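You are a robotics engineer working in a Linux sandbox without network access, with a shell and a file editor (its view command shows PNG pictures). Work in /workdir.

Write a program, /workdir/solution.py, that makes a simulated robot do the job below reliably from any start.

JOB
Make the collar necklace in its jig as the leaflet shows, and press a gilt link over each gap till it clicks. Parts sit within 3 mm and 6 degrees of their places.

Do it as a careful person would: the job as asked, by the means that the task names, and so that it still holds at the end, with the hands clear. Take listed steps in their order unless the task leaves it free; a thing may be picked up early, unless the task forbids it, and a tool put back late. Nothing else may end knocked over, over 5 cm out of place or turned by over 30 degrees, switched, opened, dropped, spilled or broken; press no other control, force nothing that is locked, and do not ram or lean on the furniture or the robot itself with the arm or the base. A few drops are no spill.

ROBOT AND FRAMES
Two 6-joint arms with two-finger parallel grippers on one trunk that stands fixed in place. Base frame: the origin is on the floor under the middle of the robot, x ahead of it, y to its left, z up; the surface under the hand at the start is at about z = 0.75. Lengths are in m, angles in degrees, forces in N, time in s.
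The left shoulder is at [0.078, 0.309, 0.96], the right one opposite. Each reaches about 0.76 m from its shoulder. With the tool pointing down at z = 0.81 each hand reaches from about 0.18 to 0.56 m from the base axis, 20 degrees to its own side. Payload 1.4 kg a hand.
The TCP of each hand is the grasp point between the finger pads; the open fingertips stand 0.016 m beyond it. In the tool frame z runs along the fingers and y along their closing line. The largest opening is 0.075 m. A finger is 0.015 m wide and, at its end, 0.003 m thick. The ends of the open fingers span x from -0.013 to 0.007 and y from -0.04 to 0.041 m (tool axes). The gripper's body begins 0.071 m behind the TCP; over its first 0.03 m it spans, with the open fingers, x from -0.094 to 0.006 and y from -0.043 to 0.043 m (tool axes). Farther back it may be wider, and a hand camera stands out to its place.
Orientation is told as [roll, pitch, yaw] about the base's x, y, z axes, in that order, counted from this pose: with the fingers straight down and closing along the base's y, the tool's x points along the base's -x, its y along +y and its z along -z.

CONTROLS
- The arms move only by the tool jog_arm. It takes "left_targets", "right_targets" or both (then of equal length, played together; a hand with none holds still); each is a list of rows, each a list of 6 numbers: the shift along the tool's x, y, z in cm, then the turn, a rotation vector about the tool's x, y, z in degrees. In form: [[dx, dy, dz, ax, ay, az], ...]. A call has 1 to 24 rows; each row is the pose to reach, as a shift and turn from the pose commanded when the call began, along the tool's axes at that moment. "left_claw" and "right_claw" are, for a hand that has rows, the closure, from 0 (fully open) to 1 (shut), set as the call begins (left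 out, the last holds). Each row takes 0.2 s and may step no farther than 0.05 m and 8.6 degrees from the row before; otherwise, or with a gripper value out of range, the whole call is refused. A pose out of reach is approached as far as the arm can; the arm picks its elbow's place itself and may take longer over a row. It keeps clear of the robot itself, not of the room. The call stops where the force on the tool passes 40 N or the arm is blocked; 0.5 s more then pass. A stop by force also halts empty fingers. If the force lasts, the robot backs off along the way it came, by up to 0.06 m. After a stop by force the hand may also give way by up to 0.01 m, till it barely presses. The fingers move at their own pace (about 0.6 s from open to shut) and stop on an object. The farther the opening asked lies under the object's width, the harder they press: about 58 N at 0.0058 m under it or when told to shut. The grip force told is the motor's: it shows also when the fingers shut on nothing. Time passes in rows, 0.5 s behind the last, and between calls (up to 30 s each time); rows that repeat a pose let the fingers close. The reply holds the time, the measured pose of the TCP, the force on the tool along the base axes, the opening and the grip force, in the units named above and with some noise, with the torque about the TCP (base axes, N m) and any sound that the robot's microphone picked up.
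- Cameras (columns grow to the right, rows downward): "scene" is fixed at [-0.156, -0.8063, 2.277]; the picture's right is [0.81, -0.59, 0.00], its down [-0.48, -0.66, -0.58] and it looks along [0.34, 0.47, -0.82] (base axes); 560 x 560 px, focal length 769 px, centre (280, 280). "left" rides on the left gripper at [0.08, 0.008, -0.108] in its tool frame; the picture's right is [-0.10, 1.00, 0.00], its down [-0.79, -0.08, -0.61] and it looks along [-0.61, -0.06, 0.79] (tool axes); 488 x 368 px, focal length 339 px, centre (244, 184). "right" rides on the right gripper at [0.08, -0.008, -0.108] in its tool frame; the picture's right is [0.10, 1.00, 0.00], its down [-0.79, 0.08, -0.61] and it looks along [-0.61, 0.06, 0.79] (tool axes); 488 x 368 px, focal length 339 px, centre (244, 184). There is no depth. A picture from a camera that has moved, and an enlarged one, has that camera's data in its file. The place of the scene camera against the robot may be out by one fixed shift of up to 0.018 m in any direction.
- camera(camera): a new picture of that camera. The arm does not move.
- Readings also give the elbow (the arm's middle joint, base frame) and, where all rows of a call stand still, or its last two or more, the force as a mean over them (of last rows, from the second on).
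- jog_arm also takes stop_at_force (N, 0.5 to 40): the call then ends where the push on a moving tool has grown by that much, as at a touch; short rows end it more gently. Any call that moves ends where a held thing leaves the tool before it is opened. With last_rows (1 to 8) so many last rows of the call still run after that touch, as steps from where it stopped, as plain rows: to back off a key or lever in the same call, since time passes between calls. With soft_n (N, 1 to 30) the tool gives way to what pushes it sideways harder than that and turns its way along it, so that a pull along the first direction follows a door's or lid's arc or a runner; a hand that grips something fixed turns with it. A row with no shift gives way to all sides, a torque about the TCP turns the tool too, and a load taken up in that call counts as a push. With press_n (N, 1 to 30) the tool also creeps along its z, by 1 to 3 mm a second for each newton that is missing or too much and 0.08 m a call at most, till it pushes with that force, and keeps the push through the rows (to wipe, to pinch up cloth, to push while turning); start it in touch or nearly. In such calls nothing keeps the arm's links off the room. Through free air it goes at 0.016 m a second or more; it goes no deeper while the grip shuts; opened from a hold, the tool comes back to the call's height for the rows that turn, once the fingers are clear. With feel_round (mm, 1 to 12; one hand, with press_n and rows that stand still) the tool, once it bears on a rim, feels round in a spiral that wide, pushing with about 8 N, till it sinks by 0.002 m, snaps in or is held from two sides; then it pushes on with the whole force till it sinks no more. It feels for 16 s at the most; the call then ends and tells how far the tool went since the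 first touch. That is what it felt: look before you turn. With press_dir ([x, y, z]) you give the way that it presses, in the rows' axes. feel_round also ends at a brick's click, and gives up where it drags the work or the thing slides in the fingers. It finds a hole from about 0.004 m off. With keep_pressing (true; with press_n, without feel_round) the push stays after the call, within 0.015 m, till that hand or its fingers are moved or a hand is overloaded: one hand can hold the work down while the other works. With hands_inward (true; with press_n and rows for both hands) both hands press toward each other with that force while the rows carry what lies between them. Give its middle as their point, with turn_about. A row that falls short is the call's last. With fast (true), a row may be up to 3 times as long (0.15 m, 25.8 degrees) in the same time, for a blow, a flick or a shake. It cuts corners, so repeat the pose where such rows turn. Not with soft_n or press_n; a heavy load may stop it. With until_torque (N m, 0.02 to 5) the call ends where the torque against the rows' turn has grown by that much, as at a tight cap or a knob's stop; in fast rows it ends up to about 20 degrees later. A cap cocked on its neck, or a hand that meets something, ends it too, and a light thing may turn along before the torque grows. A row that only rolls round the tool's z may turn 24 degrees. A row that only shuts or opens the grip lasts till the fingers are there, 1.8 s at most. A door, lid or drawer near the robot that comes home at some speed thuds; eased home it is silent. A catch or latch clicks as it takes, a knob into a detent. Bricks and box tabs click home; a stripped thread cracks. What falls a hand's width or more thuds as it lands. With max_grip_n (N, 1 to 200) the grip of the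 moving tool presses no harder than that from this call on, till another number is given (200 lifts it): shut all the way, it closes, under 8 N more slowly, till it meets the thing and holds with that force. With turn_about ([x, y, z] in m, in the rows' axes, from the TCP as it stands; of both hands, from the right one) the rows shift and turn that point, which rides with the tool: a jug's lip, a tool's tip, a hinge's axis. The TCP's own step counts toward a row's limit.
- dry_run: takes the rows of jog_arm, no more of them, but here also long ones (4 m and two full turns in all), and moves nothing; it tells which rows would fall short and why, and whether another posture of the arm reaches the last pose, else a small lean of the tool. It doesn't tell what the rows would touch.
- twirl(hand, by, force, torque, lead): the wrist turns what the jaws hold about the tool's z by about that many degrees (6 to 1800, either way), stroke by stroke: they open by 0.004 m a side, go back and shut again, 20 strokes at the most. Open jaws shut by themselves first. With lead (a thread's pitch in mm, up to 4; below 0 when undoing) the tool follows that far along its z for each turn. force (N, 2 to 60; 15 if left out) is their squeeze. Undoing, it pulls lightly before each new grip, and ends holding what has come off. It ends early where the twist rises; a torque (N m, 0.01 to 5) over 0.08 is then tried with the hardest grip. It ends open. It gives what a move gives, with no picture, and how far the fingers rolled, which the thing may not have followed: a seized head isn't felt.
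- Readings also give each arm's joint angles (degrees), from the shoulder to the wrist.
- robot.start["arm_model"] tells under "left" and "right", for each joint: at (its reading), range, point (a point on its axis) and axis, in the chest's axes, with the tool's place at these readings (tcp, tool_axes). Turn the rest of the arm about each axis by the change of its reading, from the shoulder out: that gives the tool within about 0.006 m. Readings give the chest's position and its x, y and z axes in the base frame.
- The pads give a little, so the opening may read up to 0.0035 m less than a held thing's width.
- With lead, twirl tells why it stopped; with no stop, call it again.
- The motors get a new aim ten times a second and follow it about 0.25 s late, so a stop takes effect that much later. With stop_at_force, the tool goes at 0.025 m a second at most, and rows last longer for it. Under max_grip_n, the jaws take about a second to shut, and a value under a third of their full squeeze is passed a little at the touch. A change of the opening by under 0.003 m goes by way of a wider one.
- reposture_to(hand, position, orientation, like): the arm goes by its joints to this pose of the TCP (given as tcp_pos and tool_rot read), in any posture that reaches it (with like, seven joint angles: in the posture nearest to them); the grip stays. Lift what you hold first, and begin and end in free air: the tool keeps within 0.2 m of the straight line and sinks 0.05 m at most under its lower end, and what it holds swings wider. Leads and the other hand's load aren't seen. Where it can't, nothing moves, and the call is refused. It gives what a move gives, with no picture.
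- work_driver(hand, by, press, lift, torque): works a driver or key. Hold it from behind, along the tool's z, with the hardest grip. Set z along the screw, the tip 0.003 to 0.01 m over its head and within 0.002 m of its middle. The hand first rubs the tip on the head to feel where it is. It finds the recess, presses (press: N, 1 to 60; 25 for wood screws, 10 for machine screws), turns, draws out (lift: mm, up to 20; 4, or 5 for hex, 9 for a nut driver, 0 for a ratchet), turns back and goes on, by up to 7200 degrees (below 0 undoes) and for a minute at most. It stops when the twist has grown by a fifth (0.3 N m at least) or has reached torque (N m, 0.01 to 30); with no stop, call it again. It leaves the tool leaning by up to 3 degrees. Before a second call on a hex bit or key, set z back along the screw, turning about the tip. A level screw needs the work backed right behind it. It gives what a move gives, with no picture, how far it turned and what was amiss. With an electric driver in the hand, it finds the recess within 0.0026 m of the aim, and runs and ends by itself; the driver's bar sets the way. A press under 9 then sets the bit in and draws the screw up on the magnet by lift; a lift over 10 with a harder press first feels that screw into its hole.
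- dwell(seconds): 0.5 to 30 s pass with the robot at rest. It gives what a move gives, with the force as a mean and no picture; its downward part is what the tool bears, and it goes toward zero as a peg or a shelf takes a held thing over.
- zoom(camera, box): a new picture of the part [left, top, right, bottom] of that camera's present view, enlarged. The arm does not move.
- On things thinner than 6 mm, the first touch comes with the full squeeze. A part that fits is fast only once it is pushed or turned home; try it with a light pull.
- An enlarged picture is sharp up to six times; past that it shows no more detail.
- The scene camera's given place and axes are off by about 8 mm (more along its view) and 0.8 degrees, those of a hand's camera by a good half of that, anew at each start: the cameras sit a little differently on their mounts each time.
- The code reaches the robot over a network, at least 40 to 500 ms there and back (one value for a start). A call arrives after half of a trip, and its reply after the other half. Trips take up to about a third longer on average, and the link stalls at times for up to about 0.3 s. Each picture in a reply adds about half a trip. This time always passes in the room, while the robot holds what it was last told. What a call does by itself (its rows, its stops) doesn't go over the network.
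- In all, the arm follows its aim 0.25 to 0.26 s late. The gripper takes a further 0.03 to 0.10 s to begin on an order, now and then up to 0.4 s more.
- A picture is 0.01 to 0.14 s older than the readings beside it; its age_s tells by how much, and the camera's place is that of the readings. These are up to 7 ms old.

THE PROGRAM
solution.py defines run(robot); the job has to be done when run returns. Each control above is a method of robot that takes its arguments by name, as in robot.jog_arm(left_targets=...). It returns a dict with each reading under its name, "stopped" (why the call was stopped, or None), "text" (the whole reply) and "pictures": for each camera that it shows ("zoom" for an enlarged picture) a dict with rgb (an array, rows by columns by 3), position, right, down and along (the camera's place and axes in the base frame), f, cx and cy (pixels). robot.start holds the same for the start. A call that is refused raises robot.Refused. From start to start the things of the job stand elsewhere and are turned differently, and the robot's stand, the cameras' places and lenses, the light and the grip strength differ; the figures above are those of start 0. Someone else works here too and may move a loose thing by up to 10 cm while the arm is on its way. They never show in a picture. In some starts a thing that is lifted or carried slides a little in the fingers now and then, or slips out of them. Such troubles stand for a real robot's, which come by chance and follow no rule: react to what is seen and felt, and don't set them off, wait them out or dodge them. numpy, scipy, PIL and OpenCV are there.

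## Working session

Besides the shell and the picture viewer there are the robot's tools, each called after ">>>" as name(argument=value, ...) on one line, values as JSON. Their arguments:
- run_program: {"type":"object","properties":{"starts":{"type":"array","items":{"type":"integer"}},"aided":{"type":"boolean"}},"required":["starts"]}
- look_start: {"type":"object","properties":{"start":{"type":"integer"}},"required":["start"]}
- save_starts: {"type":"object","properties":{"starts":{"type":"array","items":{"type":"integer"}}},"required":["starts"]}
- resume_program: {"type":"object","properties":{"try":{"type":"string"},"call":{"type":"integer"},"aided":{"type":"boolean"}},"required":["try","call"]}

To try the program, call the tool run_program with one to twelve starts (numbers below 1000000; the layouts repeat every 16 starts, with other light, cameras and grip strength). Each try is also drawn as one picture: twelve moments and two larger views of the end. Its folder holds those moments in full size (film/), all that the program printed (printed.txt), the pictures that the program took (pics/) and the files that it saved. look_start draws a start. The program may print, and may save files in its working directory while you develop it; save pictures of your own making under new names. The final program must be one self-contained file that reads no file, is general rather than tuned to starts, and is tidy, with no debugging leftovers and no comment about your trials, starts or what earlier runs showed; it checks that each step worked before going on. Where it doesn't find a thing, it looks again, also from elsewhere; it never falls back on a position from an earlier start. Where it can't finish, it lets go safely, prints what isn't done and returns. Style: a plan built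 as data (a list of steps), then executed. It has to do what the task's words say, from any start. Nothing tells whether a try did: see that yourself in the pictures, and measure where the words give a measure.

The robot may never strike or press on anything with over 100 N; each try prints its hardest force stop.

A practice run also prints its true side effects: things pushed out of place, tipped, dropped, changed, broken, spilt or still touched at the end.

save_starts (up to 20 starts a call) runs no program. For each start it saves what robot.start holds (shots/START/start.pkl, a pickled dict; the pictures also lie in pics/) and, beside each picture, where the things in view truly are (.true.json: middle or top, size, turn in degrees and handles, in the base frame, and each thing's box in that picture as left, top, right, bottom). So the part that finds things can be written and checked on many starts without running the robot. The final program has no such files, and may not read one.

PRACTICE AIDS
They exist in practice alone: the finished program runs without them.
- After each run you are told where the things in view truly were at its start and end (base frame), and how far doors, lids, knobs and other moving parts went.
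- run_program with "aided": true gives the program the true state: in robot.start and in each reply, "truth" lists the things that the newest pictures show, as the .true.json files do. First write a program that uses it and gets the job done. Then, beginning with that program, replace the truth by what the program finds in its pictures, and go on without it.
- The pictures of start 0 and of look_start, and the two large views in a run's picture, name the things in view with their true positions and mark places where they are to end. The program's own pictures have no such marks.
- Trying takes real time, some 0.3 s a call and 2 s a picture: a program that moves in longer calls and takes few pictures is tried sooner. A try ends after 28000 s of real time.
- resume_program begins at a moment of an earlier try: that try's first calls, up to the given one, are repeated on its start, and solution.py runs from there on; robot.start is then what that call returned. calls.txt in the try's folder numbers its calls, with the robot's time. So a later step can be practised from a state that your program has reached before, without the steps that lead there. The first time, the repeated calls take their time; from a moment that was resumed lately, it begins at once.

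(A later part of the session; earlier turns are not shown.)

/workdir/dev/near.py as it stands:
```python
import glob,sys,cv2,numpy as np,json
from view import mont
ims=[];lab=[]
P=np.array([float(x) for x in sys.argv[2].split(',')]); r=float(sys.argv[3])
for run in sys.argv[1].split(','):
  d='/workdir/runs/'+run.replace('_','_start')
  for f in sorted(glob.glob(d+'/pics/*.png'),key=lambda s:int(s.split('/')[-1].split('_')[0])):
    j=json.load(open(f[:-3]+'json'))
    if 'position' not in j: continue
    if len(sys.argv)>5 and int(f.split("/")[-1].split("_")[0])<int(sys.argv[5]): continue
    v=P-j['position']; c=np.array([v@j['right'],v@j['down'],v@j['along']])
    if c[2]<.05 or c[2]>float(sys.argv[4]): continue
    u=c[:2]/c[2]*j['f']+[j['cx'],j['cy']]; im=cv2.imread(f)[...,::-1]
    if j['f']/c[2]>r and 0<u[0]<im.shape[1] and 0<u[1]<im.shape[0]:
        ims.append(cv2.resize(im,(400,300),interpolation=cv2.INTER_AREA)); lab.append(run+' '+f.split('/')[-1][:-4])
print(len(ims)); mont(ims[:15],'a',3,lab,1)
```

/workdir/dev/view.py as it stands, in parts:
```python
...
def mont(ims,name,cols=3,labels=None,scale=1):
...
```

```bash
cd /workdir; for s in 3908 4553; do echo == $s; grep -n camera runs/031_start$s/calls.txt | awk '{printf "%s ",$1}' | sed 's/:[0-9]*//g'; echo; ls runs/031_start$s/pics | grep png | sort -n | tr '\n' ' ' | sed 's/.png//g'; echo; done; cat dev/view.py
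```

```text
== 3908
4 5 7 10 13 23 25 27 29 31 33 35 38 39 41 43 46 57 60 62 64 66 68 70 72 74 76 78 82 84 88 90 92 94 96 98 101 103 468 470 472 474 478 480 484 486 488 490 492 494 497 499 628 630 632 
000_left 000_right 000_scene 005_left 006_left 010_left 014_left 018_left 022_zoom 024_zoom 027_zoom 031_left 034_left 036_left 039_left 042_left 044_left 047_left 051_right 052_right 055_right 058_right 062_right 067_zoom 069_zoom 072_zoom 076_right 080_right 082_right 085_right 088_right 090_right 093_right 095_right 097_right 100_right 102_right 107_left 110_left 115_right 117_right 119_right 121_right 124_right 126_right 130_left 132_left 134_zoom 137_zoom 139_zoom 141_zoom 144_zoom 146_zoom 148_zoom 151_zoom 153_zoom 155_zoom 157_zoom 160_zoom 162_zoom 164_zoom 167_zoom 169_zoom 172_zoom 175_zoom 177_zoom 179_zoom 182_zoom 184_zoom 186_zoom 188_zoom 191_zoom 193_zoom 195_zoom 197_zoom 200_zoom 202_zoom 204_zoom 206_zoom 208_zoom 211_zoom 213_zoom 215_zoom 218_zoom 224_zoom 228_zoom 237_zoom 239_zoom 244_zoom 249_zoom 252_zoom 261_zoom 263_zoom 266_zoom 272_zoom 275_zoom 285_zoom 287_zoom 292_zoom 298_zoom 302_zoom 311_zoom 313_zoom 318_zoom 323_zoom 326_zoom 337_zoom 339_zoom 342_zoom 349_zoom 352_zoom 366_zoom 368_zoom 373_zoom 378_zoom 381_zoom 390_zoom 392_zoom 396_zoom 401_zoom 403_zoom 410_zoom 412_zoom 419_zoom 425_zoom 428_zoom 437_zoom 440_zoom 443_zoom 448_zoom 452_zoom 460_zoom 462_zoom 467_zoom 472_zoom 474_zoom 482_zoom 484_zoom 488_zoom 496_zoom 499_zoom 507_zoom 509_zoom 511_zoom 513_zoom 515_zoom 517_zoom 520_zoom 522_zoom 524_right 526_right 528_right 530_right 534_left 536_left 540_right 542_right 544_right 547_right 549_right 551_right 554_left 556_left 560_zoom 565_zoom 568_zoom 579_zoom 584_zoom 588_zoom 594_zoom 606_zoom 612_zoom 616_zoom 625_zoom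 631_zoom 634_zoom 643_zoom 648_zoom 651_zoom 661_zoom 668_zoom 671_zoom 680_zoom 685_zoom 689_right 691_right 694_right 696_zoom 698_zoom 701_zoom 707_zoom 709_zoom 716_zoom 718_zoom 722_zoom 727_zoom 730_zoom 741_zoom 746_zoom 748_zoom 757_zoom 759_zoom 762_zoom 768_zoom 770_zoom 777_zoom 779_zoom 783_zoom 788_zoom 791_zoom 800_zoom 806_zoom 809_zoom 817_zoom 819_zoom 822_zoom 827_zoom 829_zoom 836_zoom 838_zoom 841_zoom 846_zoom 849_zoom 856_zoom 858_zoom 861_zoom 866_zoom 869_zoom 
== 4553
4 5 7 10 12 22 24 26 28 31 33 35 39 40 42 44 46 57 59 62 65 67 69 72 74 76 78 81 83 84 87 89 92 94 97 99 101 103 238 241 243 263 266 268 520 522 524 526 529 531 532 535 537 539 541 543 547 550 552 554 
000_left 000_right 000_scene 005_left 006_left 009_left 013_left 016_left 020_zoom 022_zoom 024_zoom 028_left 030_left 033_left 035_left 039_left 042_left 044_left 049_right 051_right 053_right 056_right 059_right 062_zoom 065_zoom 067_zoom 072_right 075_right 079_right 083_right 085_right 088_right 092_right 094_right 096_right 099_right 102_left 105_left 106_left 109_right 112_right 115_right 118_right 121_left 124_left 126_left 128_left 130_zoom 133_zoom 135_zoom 137_zoom 140_zoom 142_zoom 144_zoom 146_zoom 149_zoom 151_zoom 153_zoom 156_zoom 158_zoom 160_zoom 162_zoom 165_zoom 167_zoom 169_zoom 173_zoom 175_zoom 177_zoom 180_zoom 182_zoom 184_zoom 186_zoom 188_zoom 191_zoom 193_zoom 195_zoom 197_zoom 199_zoom 202_zoom 204_zoom 206_zoom 208_zoom 210_zoom 213_zoom 215_zoom 218_zoom 225_zoom 227_zoom 234_zoom 237_zoom 240_zoom 245_zoom 248_zoom 258_zoom 260_zoom 267_zoom 272_zoom 278_left 281_right 283_right 285_zoom 287_zoom 289_zoom 292_zoom 296_zoom 301_zoom 304_left 308_right 310_right 312_zoom 314_zoom 319_zoom 325_zoom 328_zoom 337_zoom 339_zoom 343_zoom 350_zoom 353_zoom 363_zoom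 365_zoom 369_zoom 374_zoom 378_zoom 389_zoom 391_zoom 395_zoom 400_zoom 404_zoom 416_zoom 418_zoom 421_zoom 427_zoom 431_zoom 440_zoom 442_zoom 446_zoom 453_zoom 456_zoom 466_zoom 468_zoom 472_zoom 477_zoom 481_zoom 490_zoom 492_zoom 496_zoom 502_zoom 504_zoom 511_zoom 513_zoom 516_zoom 521_zoom 524_zoom 533_zoom 535_zoom 538_zoom 543_zoom 547_zoom 565_zoom 567_zoom 569_zoom 571_zoom 573_right 575_right 577_right 579_right 582_left 585_left 586_left 589_right 591_right 593_right 595_right 597_right 601_left 604_left 606_left 608_left 613_zoom 619_zoom 622_zoom 631_zoom 636_zoom 639_zoom 652_zoom 657_zoom 661_zoom 670_zoom 676_zoom 679_zoom 693_zoom 698_zoom 701_zoom 716_zoom 722_zoom 725_zoom 734_zoom 739_zoom 742_zoom 752_zoom 757_zoom 760_zoom 769_zoom 774_zoom 776_zoom 785_zoom 787_zoom 790_zoom 796_zoom 799_zoom 
import pickle,sys,glob,numpy as np,cv2
from PIL import Image
def load(run):
    d=glob.glob(f'/workdir/runs/{run}'+('' if run.endswith('/') else '*'))[0]
    return pickle.load(open(d+'/log.pkl','rb'))
def pics(L): return [(i,e['tag'],list(e['pictures'].values())[0]) for i,e in enumerate(L) if e['tag'].startswith(('cam','zoom'))]
def mont(ims,name,cols=3,labels=None,scale=1):
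    if scale!=1: ims=[cv2.resize(i,None,fx=scale,fy=scale,interpolation=cv2.INTER_AREA) for i in ims]
    H=max(i.shape[0] for i in ims);W=max(i.shape[1] for i in ims)
    cols=min(cols,len(ims)); rows=(len(ims)+cols-1)//cols
    M=np.zeros((rows*H,cols*W,3),np.uint8)
    for k,i in enumerate(ims):
        y,x=k//cols*H,k%cols*W
        if i.ndim==2: i=np.dstack([i]*3)
        M[y:y+i.shape[0],x:x+i.shape[1]]=i
        if labels: cv2.putText(M,str(labels[k]),(x+3,y+14),0,0.45,(255,0,255),1)
    Image.fromarray(M).save('/workdir/pics/'+name+'.png')
if __name__=='__main__':
    P=pics(load(sys.argv[1]))
    if len(sys.argv)>3: P=eval('P['+sys.argv[3]+']')
    mont([p['rgb'] for _,_,p in P],sys.argv[2],int(sys.argv[4]) if len(sys.argv)>4 else 3,[f'{i} {t}' for i,t,_ in P],float(sys.argv[5]) if len(sys.argv)>5 else 1)
```

```bash
cd /workdir/dev; cat > seq.py <<'E'
import glob,sys,cv2
from view import mont
ims=[];lab=[]
for spec in sys.argv[1:]:
    run,idx=spec.split(':')
    for i in idx.split(','):
        f=glob.glob('/workdir/runs/'+run.replace('_','_start')+'/pics/%03d_*.png'%int(i))[0]
        ims.append(cv2.resize(cv2.imread(f)[...,::-1],(320,240),interpolation=cv2.INTER_AREA)); lab.append(run+' '+i)
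mont(ims,'a',4,lab,1)
E
python3 seq.py 031_3908:680,685,696,698,701,707,709,716,762,768,770,777 031_4553:267,272,285,287,292,296,301,312,314,319,325,328
```

```text
(no output)
```

View /workdir/pics/a.png

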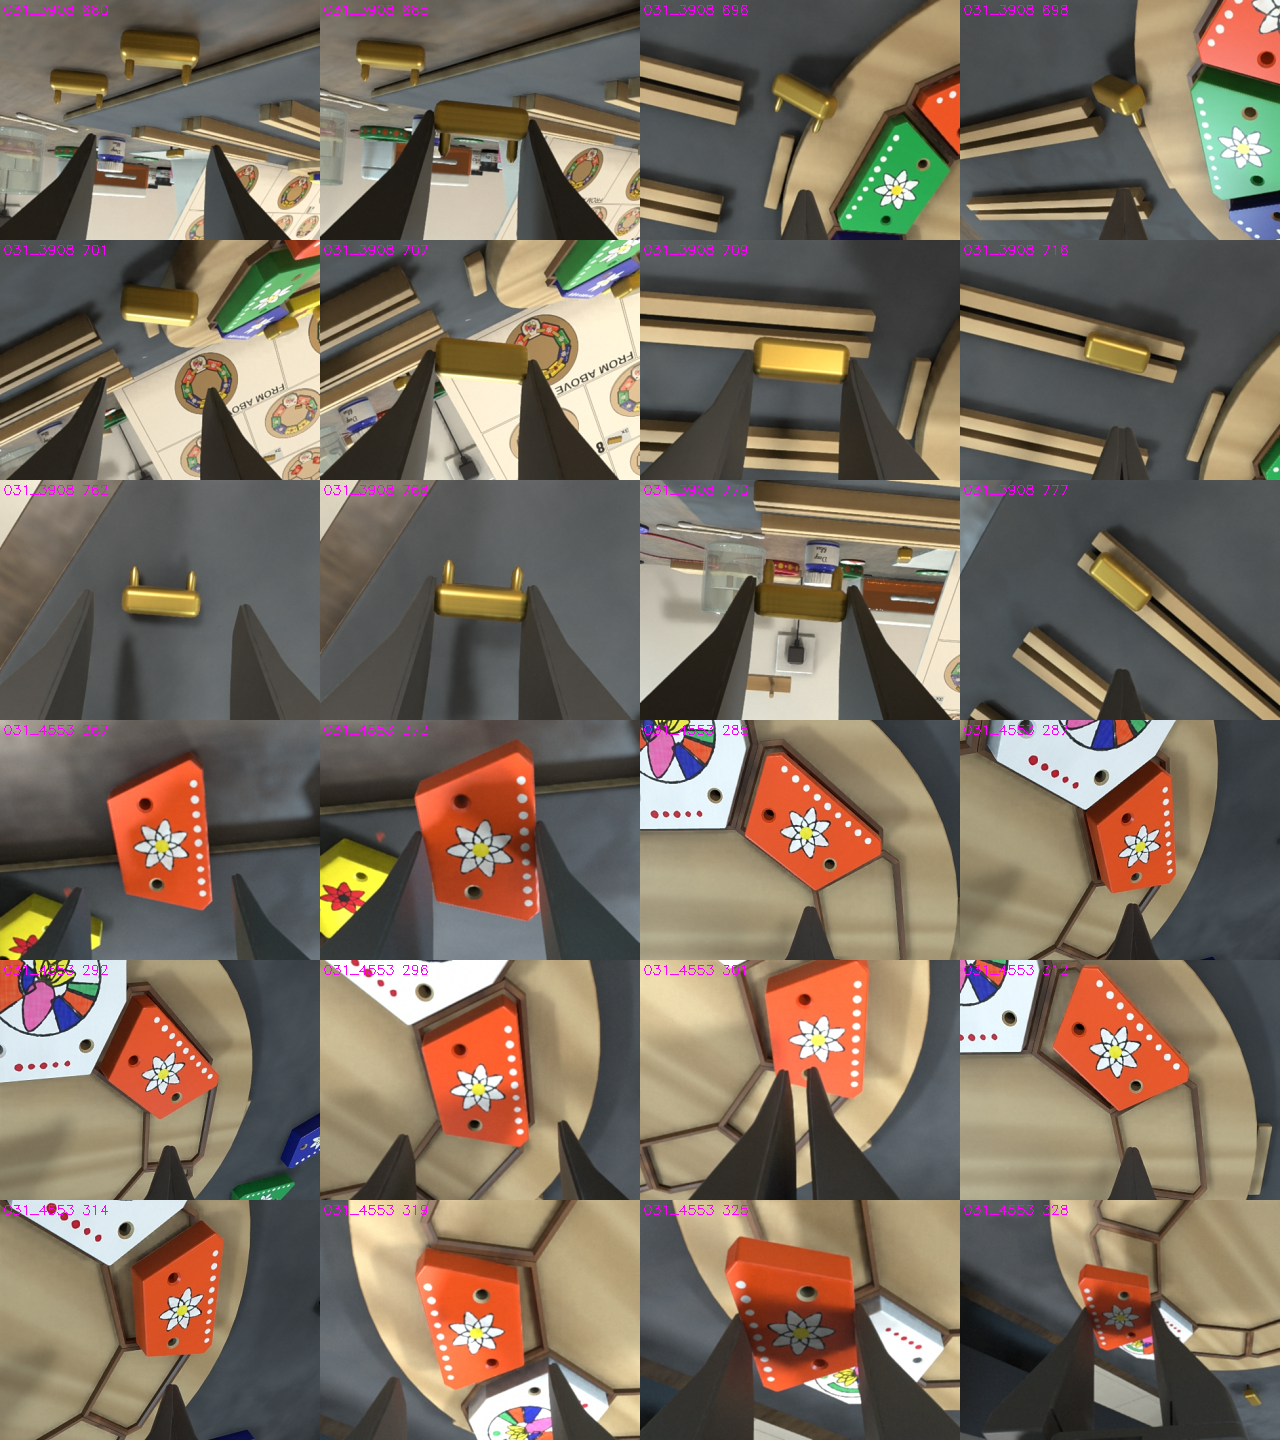

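```bash
cd /workdir/dev; python3 near.py 031_8647 0.699,-0.396,0.755 700 0.6 0
```

```text
27
```

View /workdir/pics/a.png

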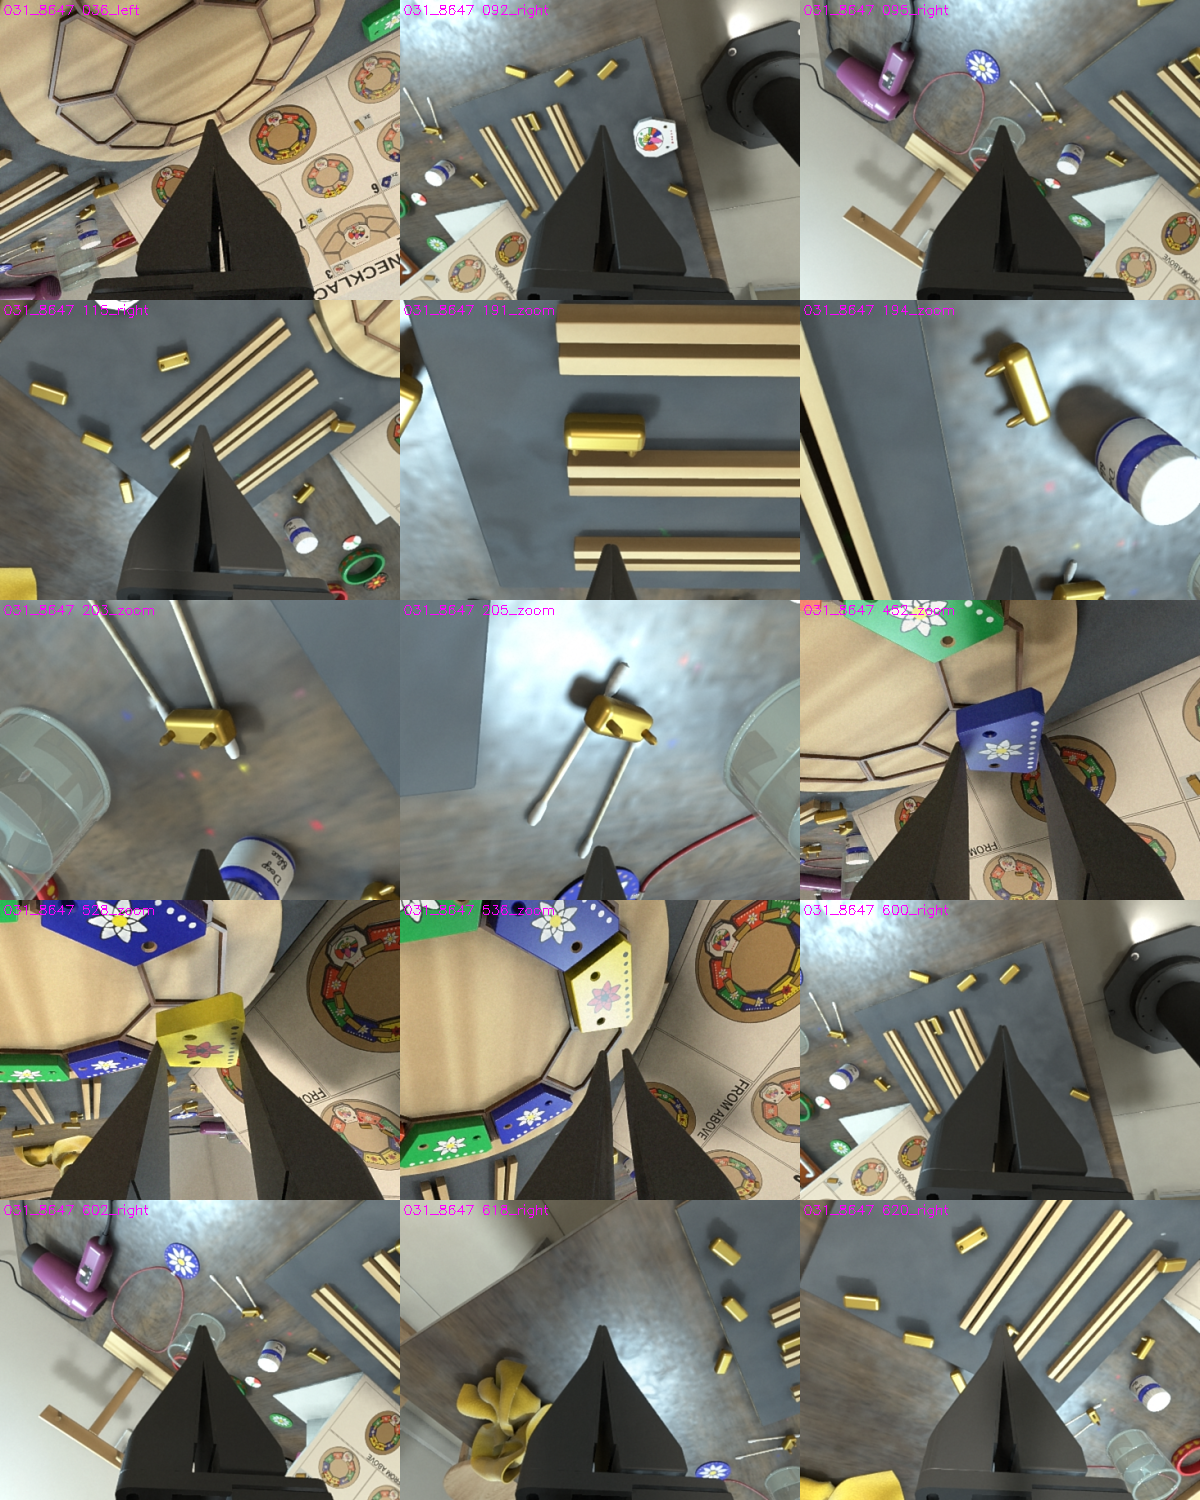

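```bash
cd /workdir; cat src/c_room.py; sed -n 140,400p src/a_geom.py
```

```text
# --------------------------------------------------------------------------------------- obstacles

class Relief:
    """The height of everything on the table, in cells of a millimetre."""
    CORNER, CELLS = np.array([-0.7, -0.85]), (1150, 1700)

    def __init__(self, heights):
        self.grown = {0: heights}
        self.loose = []  # the places of the parts that a touch would upset

    @classmethod
    def of_bench(cls, robot_place):
        heights = np.full(cls.CELLS, TABLE_Z, np.float32)
        relief = cls(heights)
        relief.add(rectangle(-0.175, 0.135, -0.37, 0.37), BOARD_Z)
        relief.add(circle(JIG_RADIUS, 60), JIG_Z)
        for quarter in range(4):
            stop = carried(turn(Z, quarter * np.pi / 2), level(rectangle(0.127, 0.135, -0.02, 0.02), 0))
            relief.add(stop[:, :2], RAIL_Z)
        for x, side in itertools.product(SLOT_XS, (-1, 1)):
            relief.add(rectangle(x + side * 0.003, x + side * 0.009, *SLOT_YS), RAIL_Z)
        for bearing in POCKETS:
            rim = cls.cells(widened(pocket_outline(bearing), 3 * MM))
            cv2.polylines(heights, [rim[:, ::-1].copy()], True, JIG_Z + RIM_HEIGHT)
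        relief.add(rectangle(0.212, 0.45, -0.85, 0.85), 0.795)  # other people's things lie round the board
        relief.add(rectangle(0.255, 0.45, -0.85, 0.85), 0.86)
        for side, start in ((1, 0.44), (-1, 0.55)):
            relief.add(rectangle(-0.25, 0.45, side * start, side * 0.85), 0.82)
        for x in np.arange(0.137, 0.29, 0.002):  # the leaflet leans back
            relief.add(rectangle(x, 0.3, -0.185, 0.245), 0.765 + (x - 0.137) * 1.7)
        for outline, height in ((rectangle(-0.2, 0.147, -0.47, 0.47), 0.898), (circle(0.13), 1.6),
                                (circle(0.08) + [0.06, 0.3], 1.1), (circle(0.08) + [0.06, -0.3], 1.1)):
            relief.add(carried(robot_place, level(outline, 0))[:, :2], height)
        return relief

    @classmethod
    def cells(cls, points):
        return ((points[..., :2] - cls.CORNER) / MM).round().clip(0, np.array(cls.CELLS) - 1).astype(np.int32)

    def add(self, outline, height):
        cells = self.cells(outline)
        low, high = cells.min(0), cells.max(0) + 1
        window = self.grown[0][low[X]:high[X], low[Y]:high[Y]]
        block = np.zeros_like(window)
        cv2.fillConvexPoly(block, cv2.convexHull((cells - low)[:, ::-1].copy()), float(height))
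        np.maximum(window, block, out=window)

    def with_parts(self, parts, floor=0.0):
        relief = Relief(self.grown[0].clip(floor))
        for part in parts:
            if part.bearing is None:
                relief.loose.append(part.place)
            for solid in part.solids:
                relief.add(solid[:, :2], solid[:, Z].max())
        return relief

    def height(self, points, margin_mm=0):
        """The highest thing within a margin of the points' places."""
        if margin_mm not in self.grown:
            disc = cv2.getStructuringElement(cv2.MORPH_ELLIPSE, (2 * margin_mm + 1,) * 2)
            self.grown[margin_mm] = cv2.dilate(self.grown[0], disc)
        cells = self.cells(points)
        return self.grown[margin_mm][cells[..., X], cells[..., Y]]

    def gap(self, points, margin_mm=0):
        return points[..., Z] - self.height(points, margin_mm)

    def hides(self, points, eye):
        """Which points cannot be seen from the eye."""
        path = points[:, None] + unit(eye - points)[:, None] * np.arange(1, 40)[:, None] * MM
        return (self.gap(path) < -1.2 * MM).any(1)

    def hides_in_pocket(self, points, eye):
        return self.hides(points, eye) | (points[:, Z] < JIG_Z + 2 * RIM_HEIGHT)


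HAND_CORNERS = np.array([(-96, 0, -65), (-5.5, 0, 0), (6, 0, 0), (99, 0, -123)]) * MM  # of its side view


def hand_points(opening):
    """Points on the fingers, the palm and the camera, in the tip's frame."""
    ups = np.array([0, 3, 6, 10, 14, 19, 25, 36, 48, 65, 87]) * MM
    backs, fronts, thicks = (np.interp(ups, FINGER[:, 0], FINGER[:, k]) for k in (1, 2, 3))
    fingers = [(x, side * (opening / 2 + y), -up) for up, back, front, thick in zip(ups, backs, fronts, thicks)
               for x in np.linspace(back, front, 3) for y in (0, max(thick, 3 * MM)) for side in (-1, 1)]
    camera = [(x, y, -up) for x, up in ((0.06, 0.1), (0.099, 0.123), (0.115, 0.145)) for y in (-0.032, 0, 0.032)]
    return np.array(fingers + camera)


def arm_points(joints):
    """Points round the forearm and the wrist, from the arm's own base."""
    _, fore, pitch, wrist, _, _ = arm_frames(joints)
    ring = level(circle(0.04, 8), 0)
    round_fore = np.vstack([ring + [-0.03, 0, z] for z in (0.12, 0.18, 0.24)])
    round_pitch = np.vstack([ring[:, [0, 2, 1]] + [0, y, 0] for y in (-0.04, 0.04)])
    round_wrist = np.vstack([ring + [0, 0, 0.08], ring + [0, 0, 0.04]]
                            + [ring[:, [2, 0, 1]] + [x, 0, 0] for x in (-0.095, -0.05, 0.035)])
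    return np.concatenate([carried(fore, round_fore), carried(pitch, round_pitch), carried(wrist, round_wrist)], -2)


def hand_gap(relief, tips, opening, margin_mm):
    """How far the hand is from touching anything; points far from the tip are granted less."""
    points = hand_points(opening)
    return (relief.gap(carried(tips, points), margin_mm) - 0.035 * norm(points[:, [X, Z]], axis=1)).min(-1)


# ------------------------------------------------------------------------------------------- grasps

# tip: the hand's pose in the part's frame; width: what the jaws close on; cost: how poor a hold it is.
Grasps = namedtuple('Grasps', 'tip width cost')
PAD_SPOTS = np.array([(0, 3, 0), (3.5, 2, 0.1), (-3, 2, 0.1), (2, 3.5, 0), (4, 1, 1)])  # x and depth in mm, cost


def grasps_across(frame, width, pitches, cost, spots=PAD_SPOTS):
    """Grasps that close along a frame's y at its origin; a negative pitch lowers the camera's side."""
    flip, pitch, spot = grid((0, np.pi), pitches, range(len(spots)))
    across, depth, extra = spots[spot].T
    tips = frame @ turn(Z, flip) @ turn(Y, np.pi + pitch * DEG) @ shift(-across * MM, 0, depth * MM)
    return Grasps(tips, np.full(len(tips), width), cost + extra)


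def reaching_to(height, grasps):
    """The grasps, raised or lowered till the fingers end at a height of the part."""
    lowest = carried(grasps.tip, HAND_CORNERS[1:3])[..., Z].min(1)
    return grasps._replace(tip=shift(z=height - lowest) @ grasps.tip)


def between_pegs(grasps):
    """The grasps, shifted along the link till the finger passes midway between its pegs."""
    outline = carried(grasps.tip, along_edges(finger_solids(0)[0][[0, 2, 6, 4]], 0.5 * MM)[0])
    passing = np.ma.masked_where(abs(outline[..., Y]) > 2.5 * MM, outline[..., X])
    return grasps._replace(tip=shift(-(passing.min(1) + passing.max(1)).filled(0) / 2) @ grasps.tip)


def together(families):
    return Grasps(*(np.concatenate(column) for column in zip(*families)))


def grasps_of(kind):
    shape, pitches = SHAPES[kind], np.arange(-70, 51, 5)
    if kind == 'link':
        round_about, either_side = np.arange(-180, 180, 5), turn(X, [np.pi / 2, -np.pi / 2])
        return together([grasps_across(turn(Z, np.pi / 2), shape.size[X], round_about, 0),
                         grasps_across(np.eye(4), shape.size[Y], round_about[::2], 2),
                         *(between_pegs(grasps_across(side, shape.size[Z], pitches[4:14], 3, PAD_SPOTS[:2]))
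                           for side in either_side),
                         *(grasps_across(over_peg, shape.size[Z] + PEG_LENGTH, round_about[::2], 5, PAD_SPOTS[[0, 3]])
                           for over_peg in shift([-PEG_SPAN / 2, PEG_SPAN / 2], 0, -PEG_LENGTH / 2) @ either_side[0])])
    corner = shape.top[shape.top[:, X].argmax()]
    return together([*(reaching_to(z * MM, grasps_across(shift(x * MM), shape.size[Y], pitches, abs(x) / 10 + 2 * z,
                                                         PAD_SPOTS[:1])) for x in (0, -7, 7) for z in (0, 1.5)),
                     grasps_across(shift(0, corner[Y], MM) @ turn(Z, np.pi / 2), shape.size[X], pitches[::2], 3)])


GRASPS = {kind: grasps_of(kind) for kind in SHAPES}
# Poses of the shut hand with its leading corner just over the middle of a link's back.
TAMPS = together([grasps_across(shift(z=LINK_SIZE[Z] / 2 + 3 * MM) @ turn(Z, yaw * DEG), 0.0, [pitch], -pitch / 5,
                                np.array([(5.5, 0, 0)])) for yaw in range(0, 180, 15) for pitch in range(-45, -4, 5)])


    """Points spread over the edges of a closed polygon, and the edge's direction at each."""
    edges = np.roll(corners, -1, 0) - corners
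    ends = np.cumsum(norm(edges, axis=1))
    run = np.arange(pitch / 2, ends[-1], pitch)
    index = np.searchsorted(ends, run)
    direction = unit(edges)[index]
    return (corners + edges)[index] - direction * (ends[index] - run)[:, None], direction


# ----------------------------------------------------------------------------------------- the kit

TABLE_Z, BOARD_Z, RAIL_Z, JIG_Z = 0.750, 0.758, 0.768, 0.770
JIG_RADIUS, RING_RADIUS = 0.126, 0.0617
RIM_HEIGHT = 3 * MM
RIM_SLOPE = np.array([(0.38, 0), (0.38, 1.6), (1.4, 2.6)]) * MM  # a rim's inner side: out from the plaque, and up
RIM_BACK = np.array([(3.35, 0), (3.35, 1.6), (3.35, 2.6)]) * MM
PLAQUE_HEIGHT = 10.8 * MM
HOLE_ACROSS, HOLE_OUT = 16.25 * MM, 13.2 * MM
LINK_SIZE, PEG_LENGTH, PEG_SPAN = np.array([28.8, 12, 9]) * MM, 8 * MM, 21.2 * MM
SLOT_XS, SLOT_YS = (-0.03, 0.03, 0.09), (-0.325, -0.155)
SMALL_OUTLINE = mirrored([(18.8, 0), (29.7, 30), (25.8, 33.95)])
BIG_OUTLINE = mirrored([(18.8, 0), (29.7, 30), (26.85, 46.85), (13.8, 56.85)])

# solids: convex point sets; top: corners of the sharp-edged top face, if there is one.
Shape = namedtuple('Shape', 'solids top size')


def plaque_shape(outline):
    """A plaque about its middle: y points away from the jig's middle, z out of the painted face."""
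    size = np.r_[np.ptp(outline, axis=0), PLAQUE_HEIGHT]
    top = level(outline - [0, size[Y] / 2], PLAQUE_HEIGHT / 2)
    return Shape([np.r_[top, top * [1, 1, -1]]], top, size)


def link_shape():
    """A link about the middle of its bar: x runs along the bar, the pegs point to -z."""
    rounding = np.array([2.8, 2.7, 1.9]) * MM
    ways = unit(np.array(grid(*[(-1, -0.5, -0.01, 0.01, 0.5, 1)] * 3)).T)
    bar = np.sign(ways) * (LINK_SIZE / 2 - rounding) + ways * rounding
    peg = np.vstack([level(circle(radius * MM), -LINK_SIZE[Z] / 2 - part * PEG_LENGTH)
                     for radius, part in ((1.6, 0), (1.9, 0.6), (0.7, 0.975))])
    return Shape([bar, peg + [PEG_SPAN / 2, 0, 0], peg - [PEG_SPAN / 2, 0, 0]], None, LINK_SIZE)


PAINTS = ('red', 'green', 'blue', 'yellow')
SHAPES = dict.fromkeys(PAINTS, plaque_shape(SMALL_OUTLINE))
SHAPES.update(white=plaque_shape(BIG_OUTLINE), link=link_shape())
POCKETS = {step.bearing: step.kind for step in PLAN if step.action == 'lay'}


def seat_of(kind, bearing):
    """Where a part belongs."""
    if kind == 'link':
        radius = (RING_RADIUS + HOLE_OUT) * np.cos(20 * DEG) + HOLE_ACROSS * np.sin(20 * DEG)
        height = PLAQUE_HEIGHT + LINK_SIZE[Z] / 2
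    else:
        radius, height = RING_RADIUS + SHAPES[kind].size[Y] / 2, PLAQUE_HEIGHT / 2
    return turn(Z, (bearing - 90) * DEG) @ shift(0, radius, JIG_Z + height)


def toe_in(kind):
    """How a part is held in its seat: a plaque leans on its inner edge, so that the pocket's taper guides it."""
    toe = shift(0, -SHAPES[kind].size[Y] / 2, -PLAQUE_HEIGHT / 2)
    return np.eye(4) if kind == 'link' else toe @ turn(X, 6 * DEG) @ inv(toe)


def pocket_outline(bearing):
    kind = POCKETS[bearing]
    return carried(seat_of(kind, bearing), SHAPES[kind].top)[:, :2]


def rim_sections():
    """Cross sections of the pockets' rims over the jig's floor, and the rim's direction at each."""
    sections, directions = [], []
    for bearing in POCKETS:
        outline = level(pocket_outline(bearing), 0)
        for index, (a, b) in enumerate(zip(outline, np.roll(outline, -1, 0))):
            if index == len(outline) - 2 or norm(b - a) < 0.01:
                continue
            out = np.cross(unit(b - a), UP)
            back = RIM_BACK if index else RIM_SLOPE * [-1, 1] - [2 * a @ out, 0]  # neighbours' rims lie back to back
            for part in np.linspace(0.15, 0.85, int(norm(b - a) / 0.005)):
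                sections.append(a + (b - a) * part + np.r_[RIM_SLOPE, back] @ [out, UP])
                directions.append(unit(b - a))
    return np.array(sections), np.array(directions)


RIMS, RIM_DIRECTIONS = rim_sections()
JIG = shift(z=JIG_Z)


# --------------------------------------------------------------------------------------- the robot

UPPER_ARM, FOREARM, FOREARM_BEND, WRIST_LINK, SHOULDER_OUT = 0.264, 0.25224, 13.76 * DEG, 0.07395, 0.02
TIP_FROM_TCP = shift(z=0.016)  # poses of the hand are those of the point between the fingers' ends
TIP_FROM_WRIST = shift(0.044, 0, 0.1823)
JOINT_LOW = np.array([-135, -60, 27, -82, -80, -114]) * DEG
JOINT_HIGH = np.array([135, 112, 165, 82, 80, 114]) * DEG
INWARD_SWING = 64 * DEG  # how far the robot lets an arm cross in front of its trunk
BEAM_MIDDLE, BEAM_SIZE = np.array([0, 0, 0.823]), np.array([0.296, 0.86, 0.045])  # it carries the shoulders
BEAM_FRONT, BEAM_TOP = 0.163, 0.86  # of its cover
BEAM_COVER = np.array(grid(np.linspace(0, BEAM_FRONT, 17), np.linspace(-0.43, 0.43, 87), (0.8, BEAM_TOP))).T
WIDEST = 0.075

# Sections of a finger in mm: height over its end, back edge, front edge, thickness.
FINGER = np.array([(0, -5.5, 6, 2.2), (25, -30.5, 6, 7.2), (48, -55, 6, 15.5), (65, -96, 6, 22),
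                   (87, -96, 6, 24)]) * MM


def arm_frames(joints):
    """Poses of upper arm, forearm, both wrist links, hand and tip, from the arm's own base."""
    q = np.moveaxis(joints, -1, 0)
    upper = turn(Z, q[0]) @ shift(SHOULDER_OUT) @ turn(Y, q[1])
    fore = upper @ shift(z=UPPER_ARM) @ turn(Y, q[2])
    pitch = fore @ shift(-FOREARM * np.sin(FOREARM_BEND), 0, FOREARM * np.cos(FOREARM_BEND)) @ turn(Y, q[3])
    wrist = pitch @ shift(z=WRIST_LINK) @ turn(X, q[4])
    hand = wrist @ turn(Z, q[5])
    return upper, fore, pitch, wrist, hand, hand @ TIP_FROM_WRIST


def arm_joints(tip, least_elbow=FOREARM_BEND):
    """The joint angles for poses of the tip; beyond the arm's reach, those that stretch it toward them."""
    x, y, z = np.moveaxis((tip @ inv(TIP_FROM_WRIST))[..., :3, 3], -1, 0)
    swing = np.arctan2(y, x)
    local = turn(Z, -swing) @ tip
    pitch = np.arctan2(local[..., 0, 2], local[..., 2, 2]) % (2 * np.pi)
    side = -np.arcsin(local[..., 1, 2].clip(-1, 1))
    rest = turn(X, -side) @ turn(Y, -pitch) @ local
    out, up = np.hypot(x, y) - SHOULDER_OUT - WRIST_LINK * np.sin(pitch), z - WRIST_LINK * np.cos(pitch)
    cosine = ((out ** 2 + up ** 2 - UPPER_ARM ** 2 - FOREARM ** 2) / (2 * UPPER_ARM * FOREARM)).clip(-1, 1)
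    bend = np.maximum(np.arccos(cosine), least_elbow - FOREARM_BEND)
    lift = np.arctan2(out, up) - np.arctan2(FOREARM * np.sin(bend), UPPER_ARM + FOREARM * np.cos(bend))
    elbow = bend + FOREARM_BEND
    roll = np.arctan2(rest[..., 1, 0], rest[..., 0, 0])
    return np.stack([swing, lift, elbow, pitch - lift - elbow, side, roll], -1)


def gravity_torques(joints):
    """Roughly what the arm's own weight puts on each joint but the first, in N m."""
    frames = arm_frames(joints)[:5]
    masses = ((1.47, (0, 0, 0.13)), (1.0, (-0.03, 0, 0.12)), (0.47, (0, 0, 0.06)), (0.4, (0, 0, 0)),
              (0.9, (0.009, 0, 0.071)))
    centres = [(mass, (frame @ shift(*centre))[..., :3, 3]) for frame, (mass, centre) in zip(frames, masses)]
    torques = []
    for index, (frame, axis) in enumerate(zip(frames, (Y, Y, Y, X, Z))):
        moment = sum(mass * (centre - frame[..., :3, 3]) for mass, centre in centres[index:])
        torques.append((np.cross(moment, [0, 0, -9.81]) * frame[..., :3, axis]).sum(-1))
    return np.stack(torques, -1)


def finger_solids(opening, pieces=len(FINGER) - 1):
    """Convex pieces of both fingers, from their ends up."""
    return [np.array([(x, side * (opening / 2 + 0.2 * MM + y), -up) for up, back, front, thick in FINGER[i:i + 2]
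                      for x in (back, front) for y in (0, thick)])
            for side in (-1, 1) for i in range(pieces)]
```

```bash
cd /workdir/dev; cat t93.py; cat lib.py; cat ../src/z_dev.py; cat ../build.sh; ls ../runs/*/log.pkl | awk -F/ '{print $3}' | tail -50 | tr '\n' ' '
```

```text
exec(open('/workdir/dev/lib.py').read())
import re
R=[]
for d in sorted(glob.glob('../runs/02[689]_*')):
    L=load(d.split('/')[-1]+'/'); job=restore(L['states'][1][2]); C=L['calls']
    for i,(n,k,r) in enumerate(C):
        if 'max_grip_n' in k:
            h='left' if 'left_targets' in k else 'right'; a=getattr(job,h)
            j=i
            while C[j][0]!='zoom': j-=1
            tips=[a.told_tip(C[m][2]) for m in [j-1,*range(j+1,i+2)]]; q=a.told_joints(tips[-2])
            rad=np.array([np.cos(q[0]),np.sin(q[0]),0]); P=np.array([t[:3,3] for t in tips]); P=(P-P[-3])/MM
            R.append(dict(run=d[8:],i=i,q=q/DEG,P=np.c_[P@rad,P[:,2]],n=i-j-1,F=[C[m][2][h+'_wrist_force'] for m in range(j+1,i+1)]))
pickle.dump(R,open('/tmp/R.pkl','wb'))
A=np.array([[r['q'][2],*r['P'][-2],r['n'],r['P'][1:-1,1].min(),r['P'][-1,0]] for r in R])
scatter([('elbow,dr grip',[A[:,[0,1]]]),('elbow,dz grip',[A[:,[0,2]]]),('elbow,n',[A[:,[0,3]]+np.random.rand(len(A),2)*.5]),('elbow,minz',[A[:,[0,4]]]),('elbow,dr lift',[A[:,[0,5]]])])
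for r in R:
    if r['q'][2]<45: print(r['run'],r['i'],r['q'].round(),r['P'].round(1).tolist())
import glob,pickle,sys,time
exec(''.join(open(f).read() for f in sorted(glob.glob('/workdir/src/[a-y]_*.py'))))
from view import load,pics,mont
np.set_printoptions(linewidth=200,suppress=True,precision=2)
def toolpose(e,h):
    T=shift(*e[h+'_tcp_pos']); T[:3,:3]=Rotation.from_euler('xyz',e[h+'_tool_rot'],degrees=True).as_matrix()@np.diag([-1,1,-1]); return T@TIP_FROM_TCP
def campose(p):
    T=shift(*p['position']); T[:3,:3]=Rotation.from_matrix(np.array([p['right'],p['down'],p['along']]).T).as_matrix(); return T
def dots(im,u,col,k=1):
    for p in u: cv2.circle(im,(int(round((p[0]+.5)*k*4-2)),int(round((p[1]+.5)*k*4-2))),3,col,-1,cv2.LINE_AA,2)
def img(shot): return np.ascontiguousarray(shot.rgb.clip(0,255).astype(np.uint8))
def mm(v): return np.r_[v[:3]/MM,v[3:]/DEG]
def getshot(L,i):
    p,tip,mount,op,bal,n=L['shots'][i]; p=dict(p); p['rgb']=cv2.imdecode(p['rgb'],1); s=Shot(p,None,tip,mount,op,bal); s.index=i; s.ncall=n; return s
def overlay(s,kind,pose,im=None,col=(0,255,255)):
    im=img(s) if im is None else im
    dots(im,s.project(outline_probes(s,SHAPES[kind],pose)[0]) if kind else s.project(carried(pose,RIMS.mean(1))),col); return im
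def crop(im,c,r):
    c=np.clip(c,0,[im.shape[1],im.shape[0]]).astype(int); return cv2.copyMakeBorder(im,r,r,r,r,0)[c[1]:c[1]+2*r,c[0]:c[0]+2*r]
def note(*a): pass
def versus(*a): return ''
JS={0:(.461,0),1:(.461,-.05),2:(.361,-.1),3:(.511,0),4:(.461,-.1),5:(.511,0),6:(.411,0),7:(.511,-.05),8:(.461,.05),9:(.361,-.05),10:(.411,0),11:(.511,.05),12:(.461,.05),13:(.461,0),14:(.511,-.05),15:(.461,0)}
def scatter(panels,cols=3,w=360,h=260):
    ims=[];lab=[]
    C=[(220,0,0),(0,150,0),(0,0,230),(200,130,0),(150,0,180),(0,160,170),(90,90,90),(255,100,160)]
    for title,sets in panels:
        A=np.vstack(sets); lo,hi=np.percentile(A,.2,0),np.percentile(A,99.8,0); im=np.full((h,w,3),255,np.uint8)
        f=lambda p:((p-lo)/(hi-lo+1e-9)*[w-20,-(h-20)]+[10,h-10])
        o=f(np.zeros(2)).astype(int); cv2.line(im,(0,o[1]),(w,o[1]),(170,170,170)); cv2.line(im,(o[0],0),(o[0],h),(170,170,170))
        for s,c in zip(sets,C*9):
            for p in f(s).astype(int): cv2.circle(im,tuple(map(int,p)),1,c,-1)
        cv2.rectangle(im,(0,0),(w-1,h-1),(0,0,0)); cv2.putText(im,f'{title} x {lo[0]:.2f}..{hi[0]:.2f} y {lo[1]:.2f}..{hi[1]:.2f}',(5,h-4),0,.42,(0,0,0),1,cv2.LINE_AA); ims.append(im); lab.append('')
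    mont(ims,'a',cols,lab,1)
exec(open('/workdir/dev/restore.py').read())
# ===== DEV LOGGING
import pickle, time, traceback
np.set_printoptions(linewidth=200, suppress=True, precision=1)
LOG = dict(calls=[], shots=[], notes=[], fits=[], states=[])
def mm(v): return np.r_[v[:3] / MM, v[3:] / DEG]
import re
JS={0:(.461,0),1:(.461,-.05),2:(.361,-.1),3:(.511,0),4:(.461,-.1),5:(.511,0),6:(.411,0),7:(.511,-.05),8:(.461,.05),9:(.361,-.05),10:(.411,0),11:(.511,.05),12:(.461,.05),13:(.461,0),14:(.511,-.05)}
G = {}; CAP = 1700
def jigpos():
    b = G['job']; J = np.r_[-(b.left.errors.base[:2] + b.right.errors.base[:2]) / 2, 0]
    return ((J - [.011, 0, 0]) / .05).round() * .05 + [.011, 0, 0]
def versus(kind, fit):
    T = fit.pose; P = (T @ shift(z=-.004 * (kind == 'link')))[:3, 3]
    s = f"share {fit.share:.2f}/{fit.in_sight} at {(T[:3, 3] / MM).round(1)} tilt {np.arccos(T[2, 2].clip(-1, 1)) / DEG:.0f}"
    tr = [t for t in G['spy'].truth or [] if ('link' if kind == 'link' else 'plaque') in t['name']]
    if tr:
        t = min(tr, key=lambda t: norm(t['centre'] - jigpos() - P)); m = 180 if kind == 'link' else 360
        s += f" err {((P + jigpos() - t['centre']) / MM).round(1)} yaw {(np.arctan2(T[1, 0], T[0, 0]) / DEG - t['yaw'] + 20 * T[2, 2] * (kind == 'link') + m / 2) % m - m / 2:.1f} truetilt {t['tilt']}"
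    return s
def describe(m):
    g = GRASPS[m.part.kind]; a, b = m.part.pose @ g.tip[m.grasp], m.goal @ g.tip[m.grasp]
    return f"from {(m.part.place / MM).round()} up {m.part.pose[2, 2]:.2f} cost {m.cost:.1f} {m.arm.name} g{m.grasp} w{g.width[m.grasp] / MM:.0f}+{m.spare / MM:.0f} p{np.arcsin(a[2, 0]) / DEG:.0f}>{np.arcsin(b[2, 0]) / DEG:.0f} " + (f'SKEW{m.skew / DEG:.0f} ' if m.skew else '') + ('final' if m.final else f"via {(m.goal[:3, 3] / MM).round()} up {m.goal[2, 2]:.2f}")
def snapshot(job):
    return dict(arms=[{k: (tuple(v) if k == 'errors' else v) for k, v in vars(a).items() if k != 'robot'} for a in job.arms],
                parts=[dict(vars(p)) for p in job.parts], active=job.active and job.active.name,
                rest={k: v for k, v in vars(job).items() if k not in ('arms', 'left', 'right', 'parts', 'active', 'ground', 'held', 'robot', 'troubles', 'last_move')})
def note(*a):
    if isinstance(a[0], Job):
        G['job'] = a[0]; LOG['states'].append((len(LOG['calls']), tuple(a[1]), pickle.dumps(snapshot(a[0]))))
        a = ('STEP', *a[1], 'cpu', round(time.process_time()))
    if isinstance(a[0], dict):
        odd = [l for l in a[0]['text'].split('\n') if not re.match('clock|left_|right_|chest|truth|\\w+ joints allow|stopped|stops so far', l)]
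        if not odd and not a[0]['stopped']: return
        a = ('REPLY', a[0]['stopped'], odd, a[0][a[1].name + '_wrist_force'])
    LOG['notes'].append(f"[{len(LOG['calls'])}/{len(LOG['shots'])}] " + ' '.join(str(x) for x in a))
class Spy:
    def __init__(s, robot):
        s.robot = robot; s.start = robot.start; s.Refused = robot.Refused; LOG['start'] = robot.start; s.truth = robot.start.get('truth'); G['spy'] = s
    def __getattr__(s, name):
        def call(**k):
            assert len(LOG['calls']) < CAP
            r = getattr(s.robot, name)(**k)
            if r.get('truth'): s.truth = r['truth']
            LOG['calls'].append((name, k, {a: b for a, b in r.items() if a != 'pictures'})); s.last = r
            return r
        return call
_shot_init = Shot.__init__
def _init(s, picture, posture, tip, mount, opening, balance):
    _shot_init(s, picture, posture, tip, mount, opening, balance); s.index = len(LOG['shots'])
    p = dict(picture); p['rgb'] = cv2.imencode('.png', picture['rgb'])[1]
    LOG['shots'].append((p, tip, mount, opening, balance, len(LOG['calls'])))
Shot.__init__ = _init
_refine = refine
def refine(guess, doubt, shots, find_edges, reaches_mm):
    f = _refine(guess, doubt, shots, find_edges, reaches_mm)
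    import sys
    fr = sys._getframe(1); kind = fr.f_locals.get('kind') if fr.f_code.co_name == 'fit_part' else None
    who = (fr.f_back if kind else fr).f_code.co_name
    LOG['fits'].append(dict(who=who, kind=kind, shots=[s.index for s in shots], cams=[s.pose for s in shots], guess=guess, pose=f.pose, matched=f.matched, n=f.in_sight))
    return f
def dump():
    pickle.dump(LOG, open('log.pkl', 'wb')); open('notes.txt', 'w').write(re.sub(' +', ' ', '\n'.join(LOG['notes'])) + '\n')
def run(robot):
    try: main(Spy(robot))
    except Exception: note(traceback.format_exc()); print(traceback.format_exc()[-400:])
    finally: dump()
#!/bin/bash
# build.sh [experiment.py]  -> dev build ; build.sh final -> clean
cd /workdir
if [ "$1" = final ]; then cat src/[a-y]_*.py | grep -v '^ *note(' > solution.py
else { cat src/[a-y]_*.py; echo "main = globals().get('run')"; cat src/z_dev.py $@; } > solution.py; fi
python3 -m py_compile solution.py && wc -l solution.py
018_start9 020_start20 020_start21 020_start8 020_start9 021_start32 021_start33 021_start34 021_start35 021_start38 021_start39 021_start42 021_start43 022_start34 022_start44 022_start45 022_start46 026_start105 026_start111 026_start112 026_start114 026_start126 026_start141 026_start149 026_start44 027_start11 027_start12 027_start50 028_start13 028_start15 028_start31 028_start49 028_start50 028_start51 028_start52 028_start53 028_start55 028_start57 028_start66 028_start82 029_start51 029_start67 029_start68 029_start70 029_start72 029_start73 029_start74 029_start75 029_start78 029_start82 
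```

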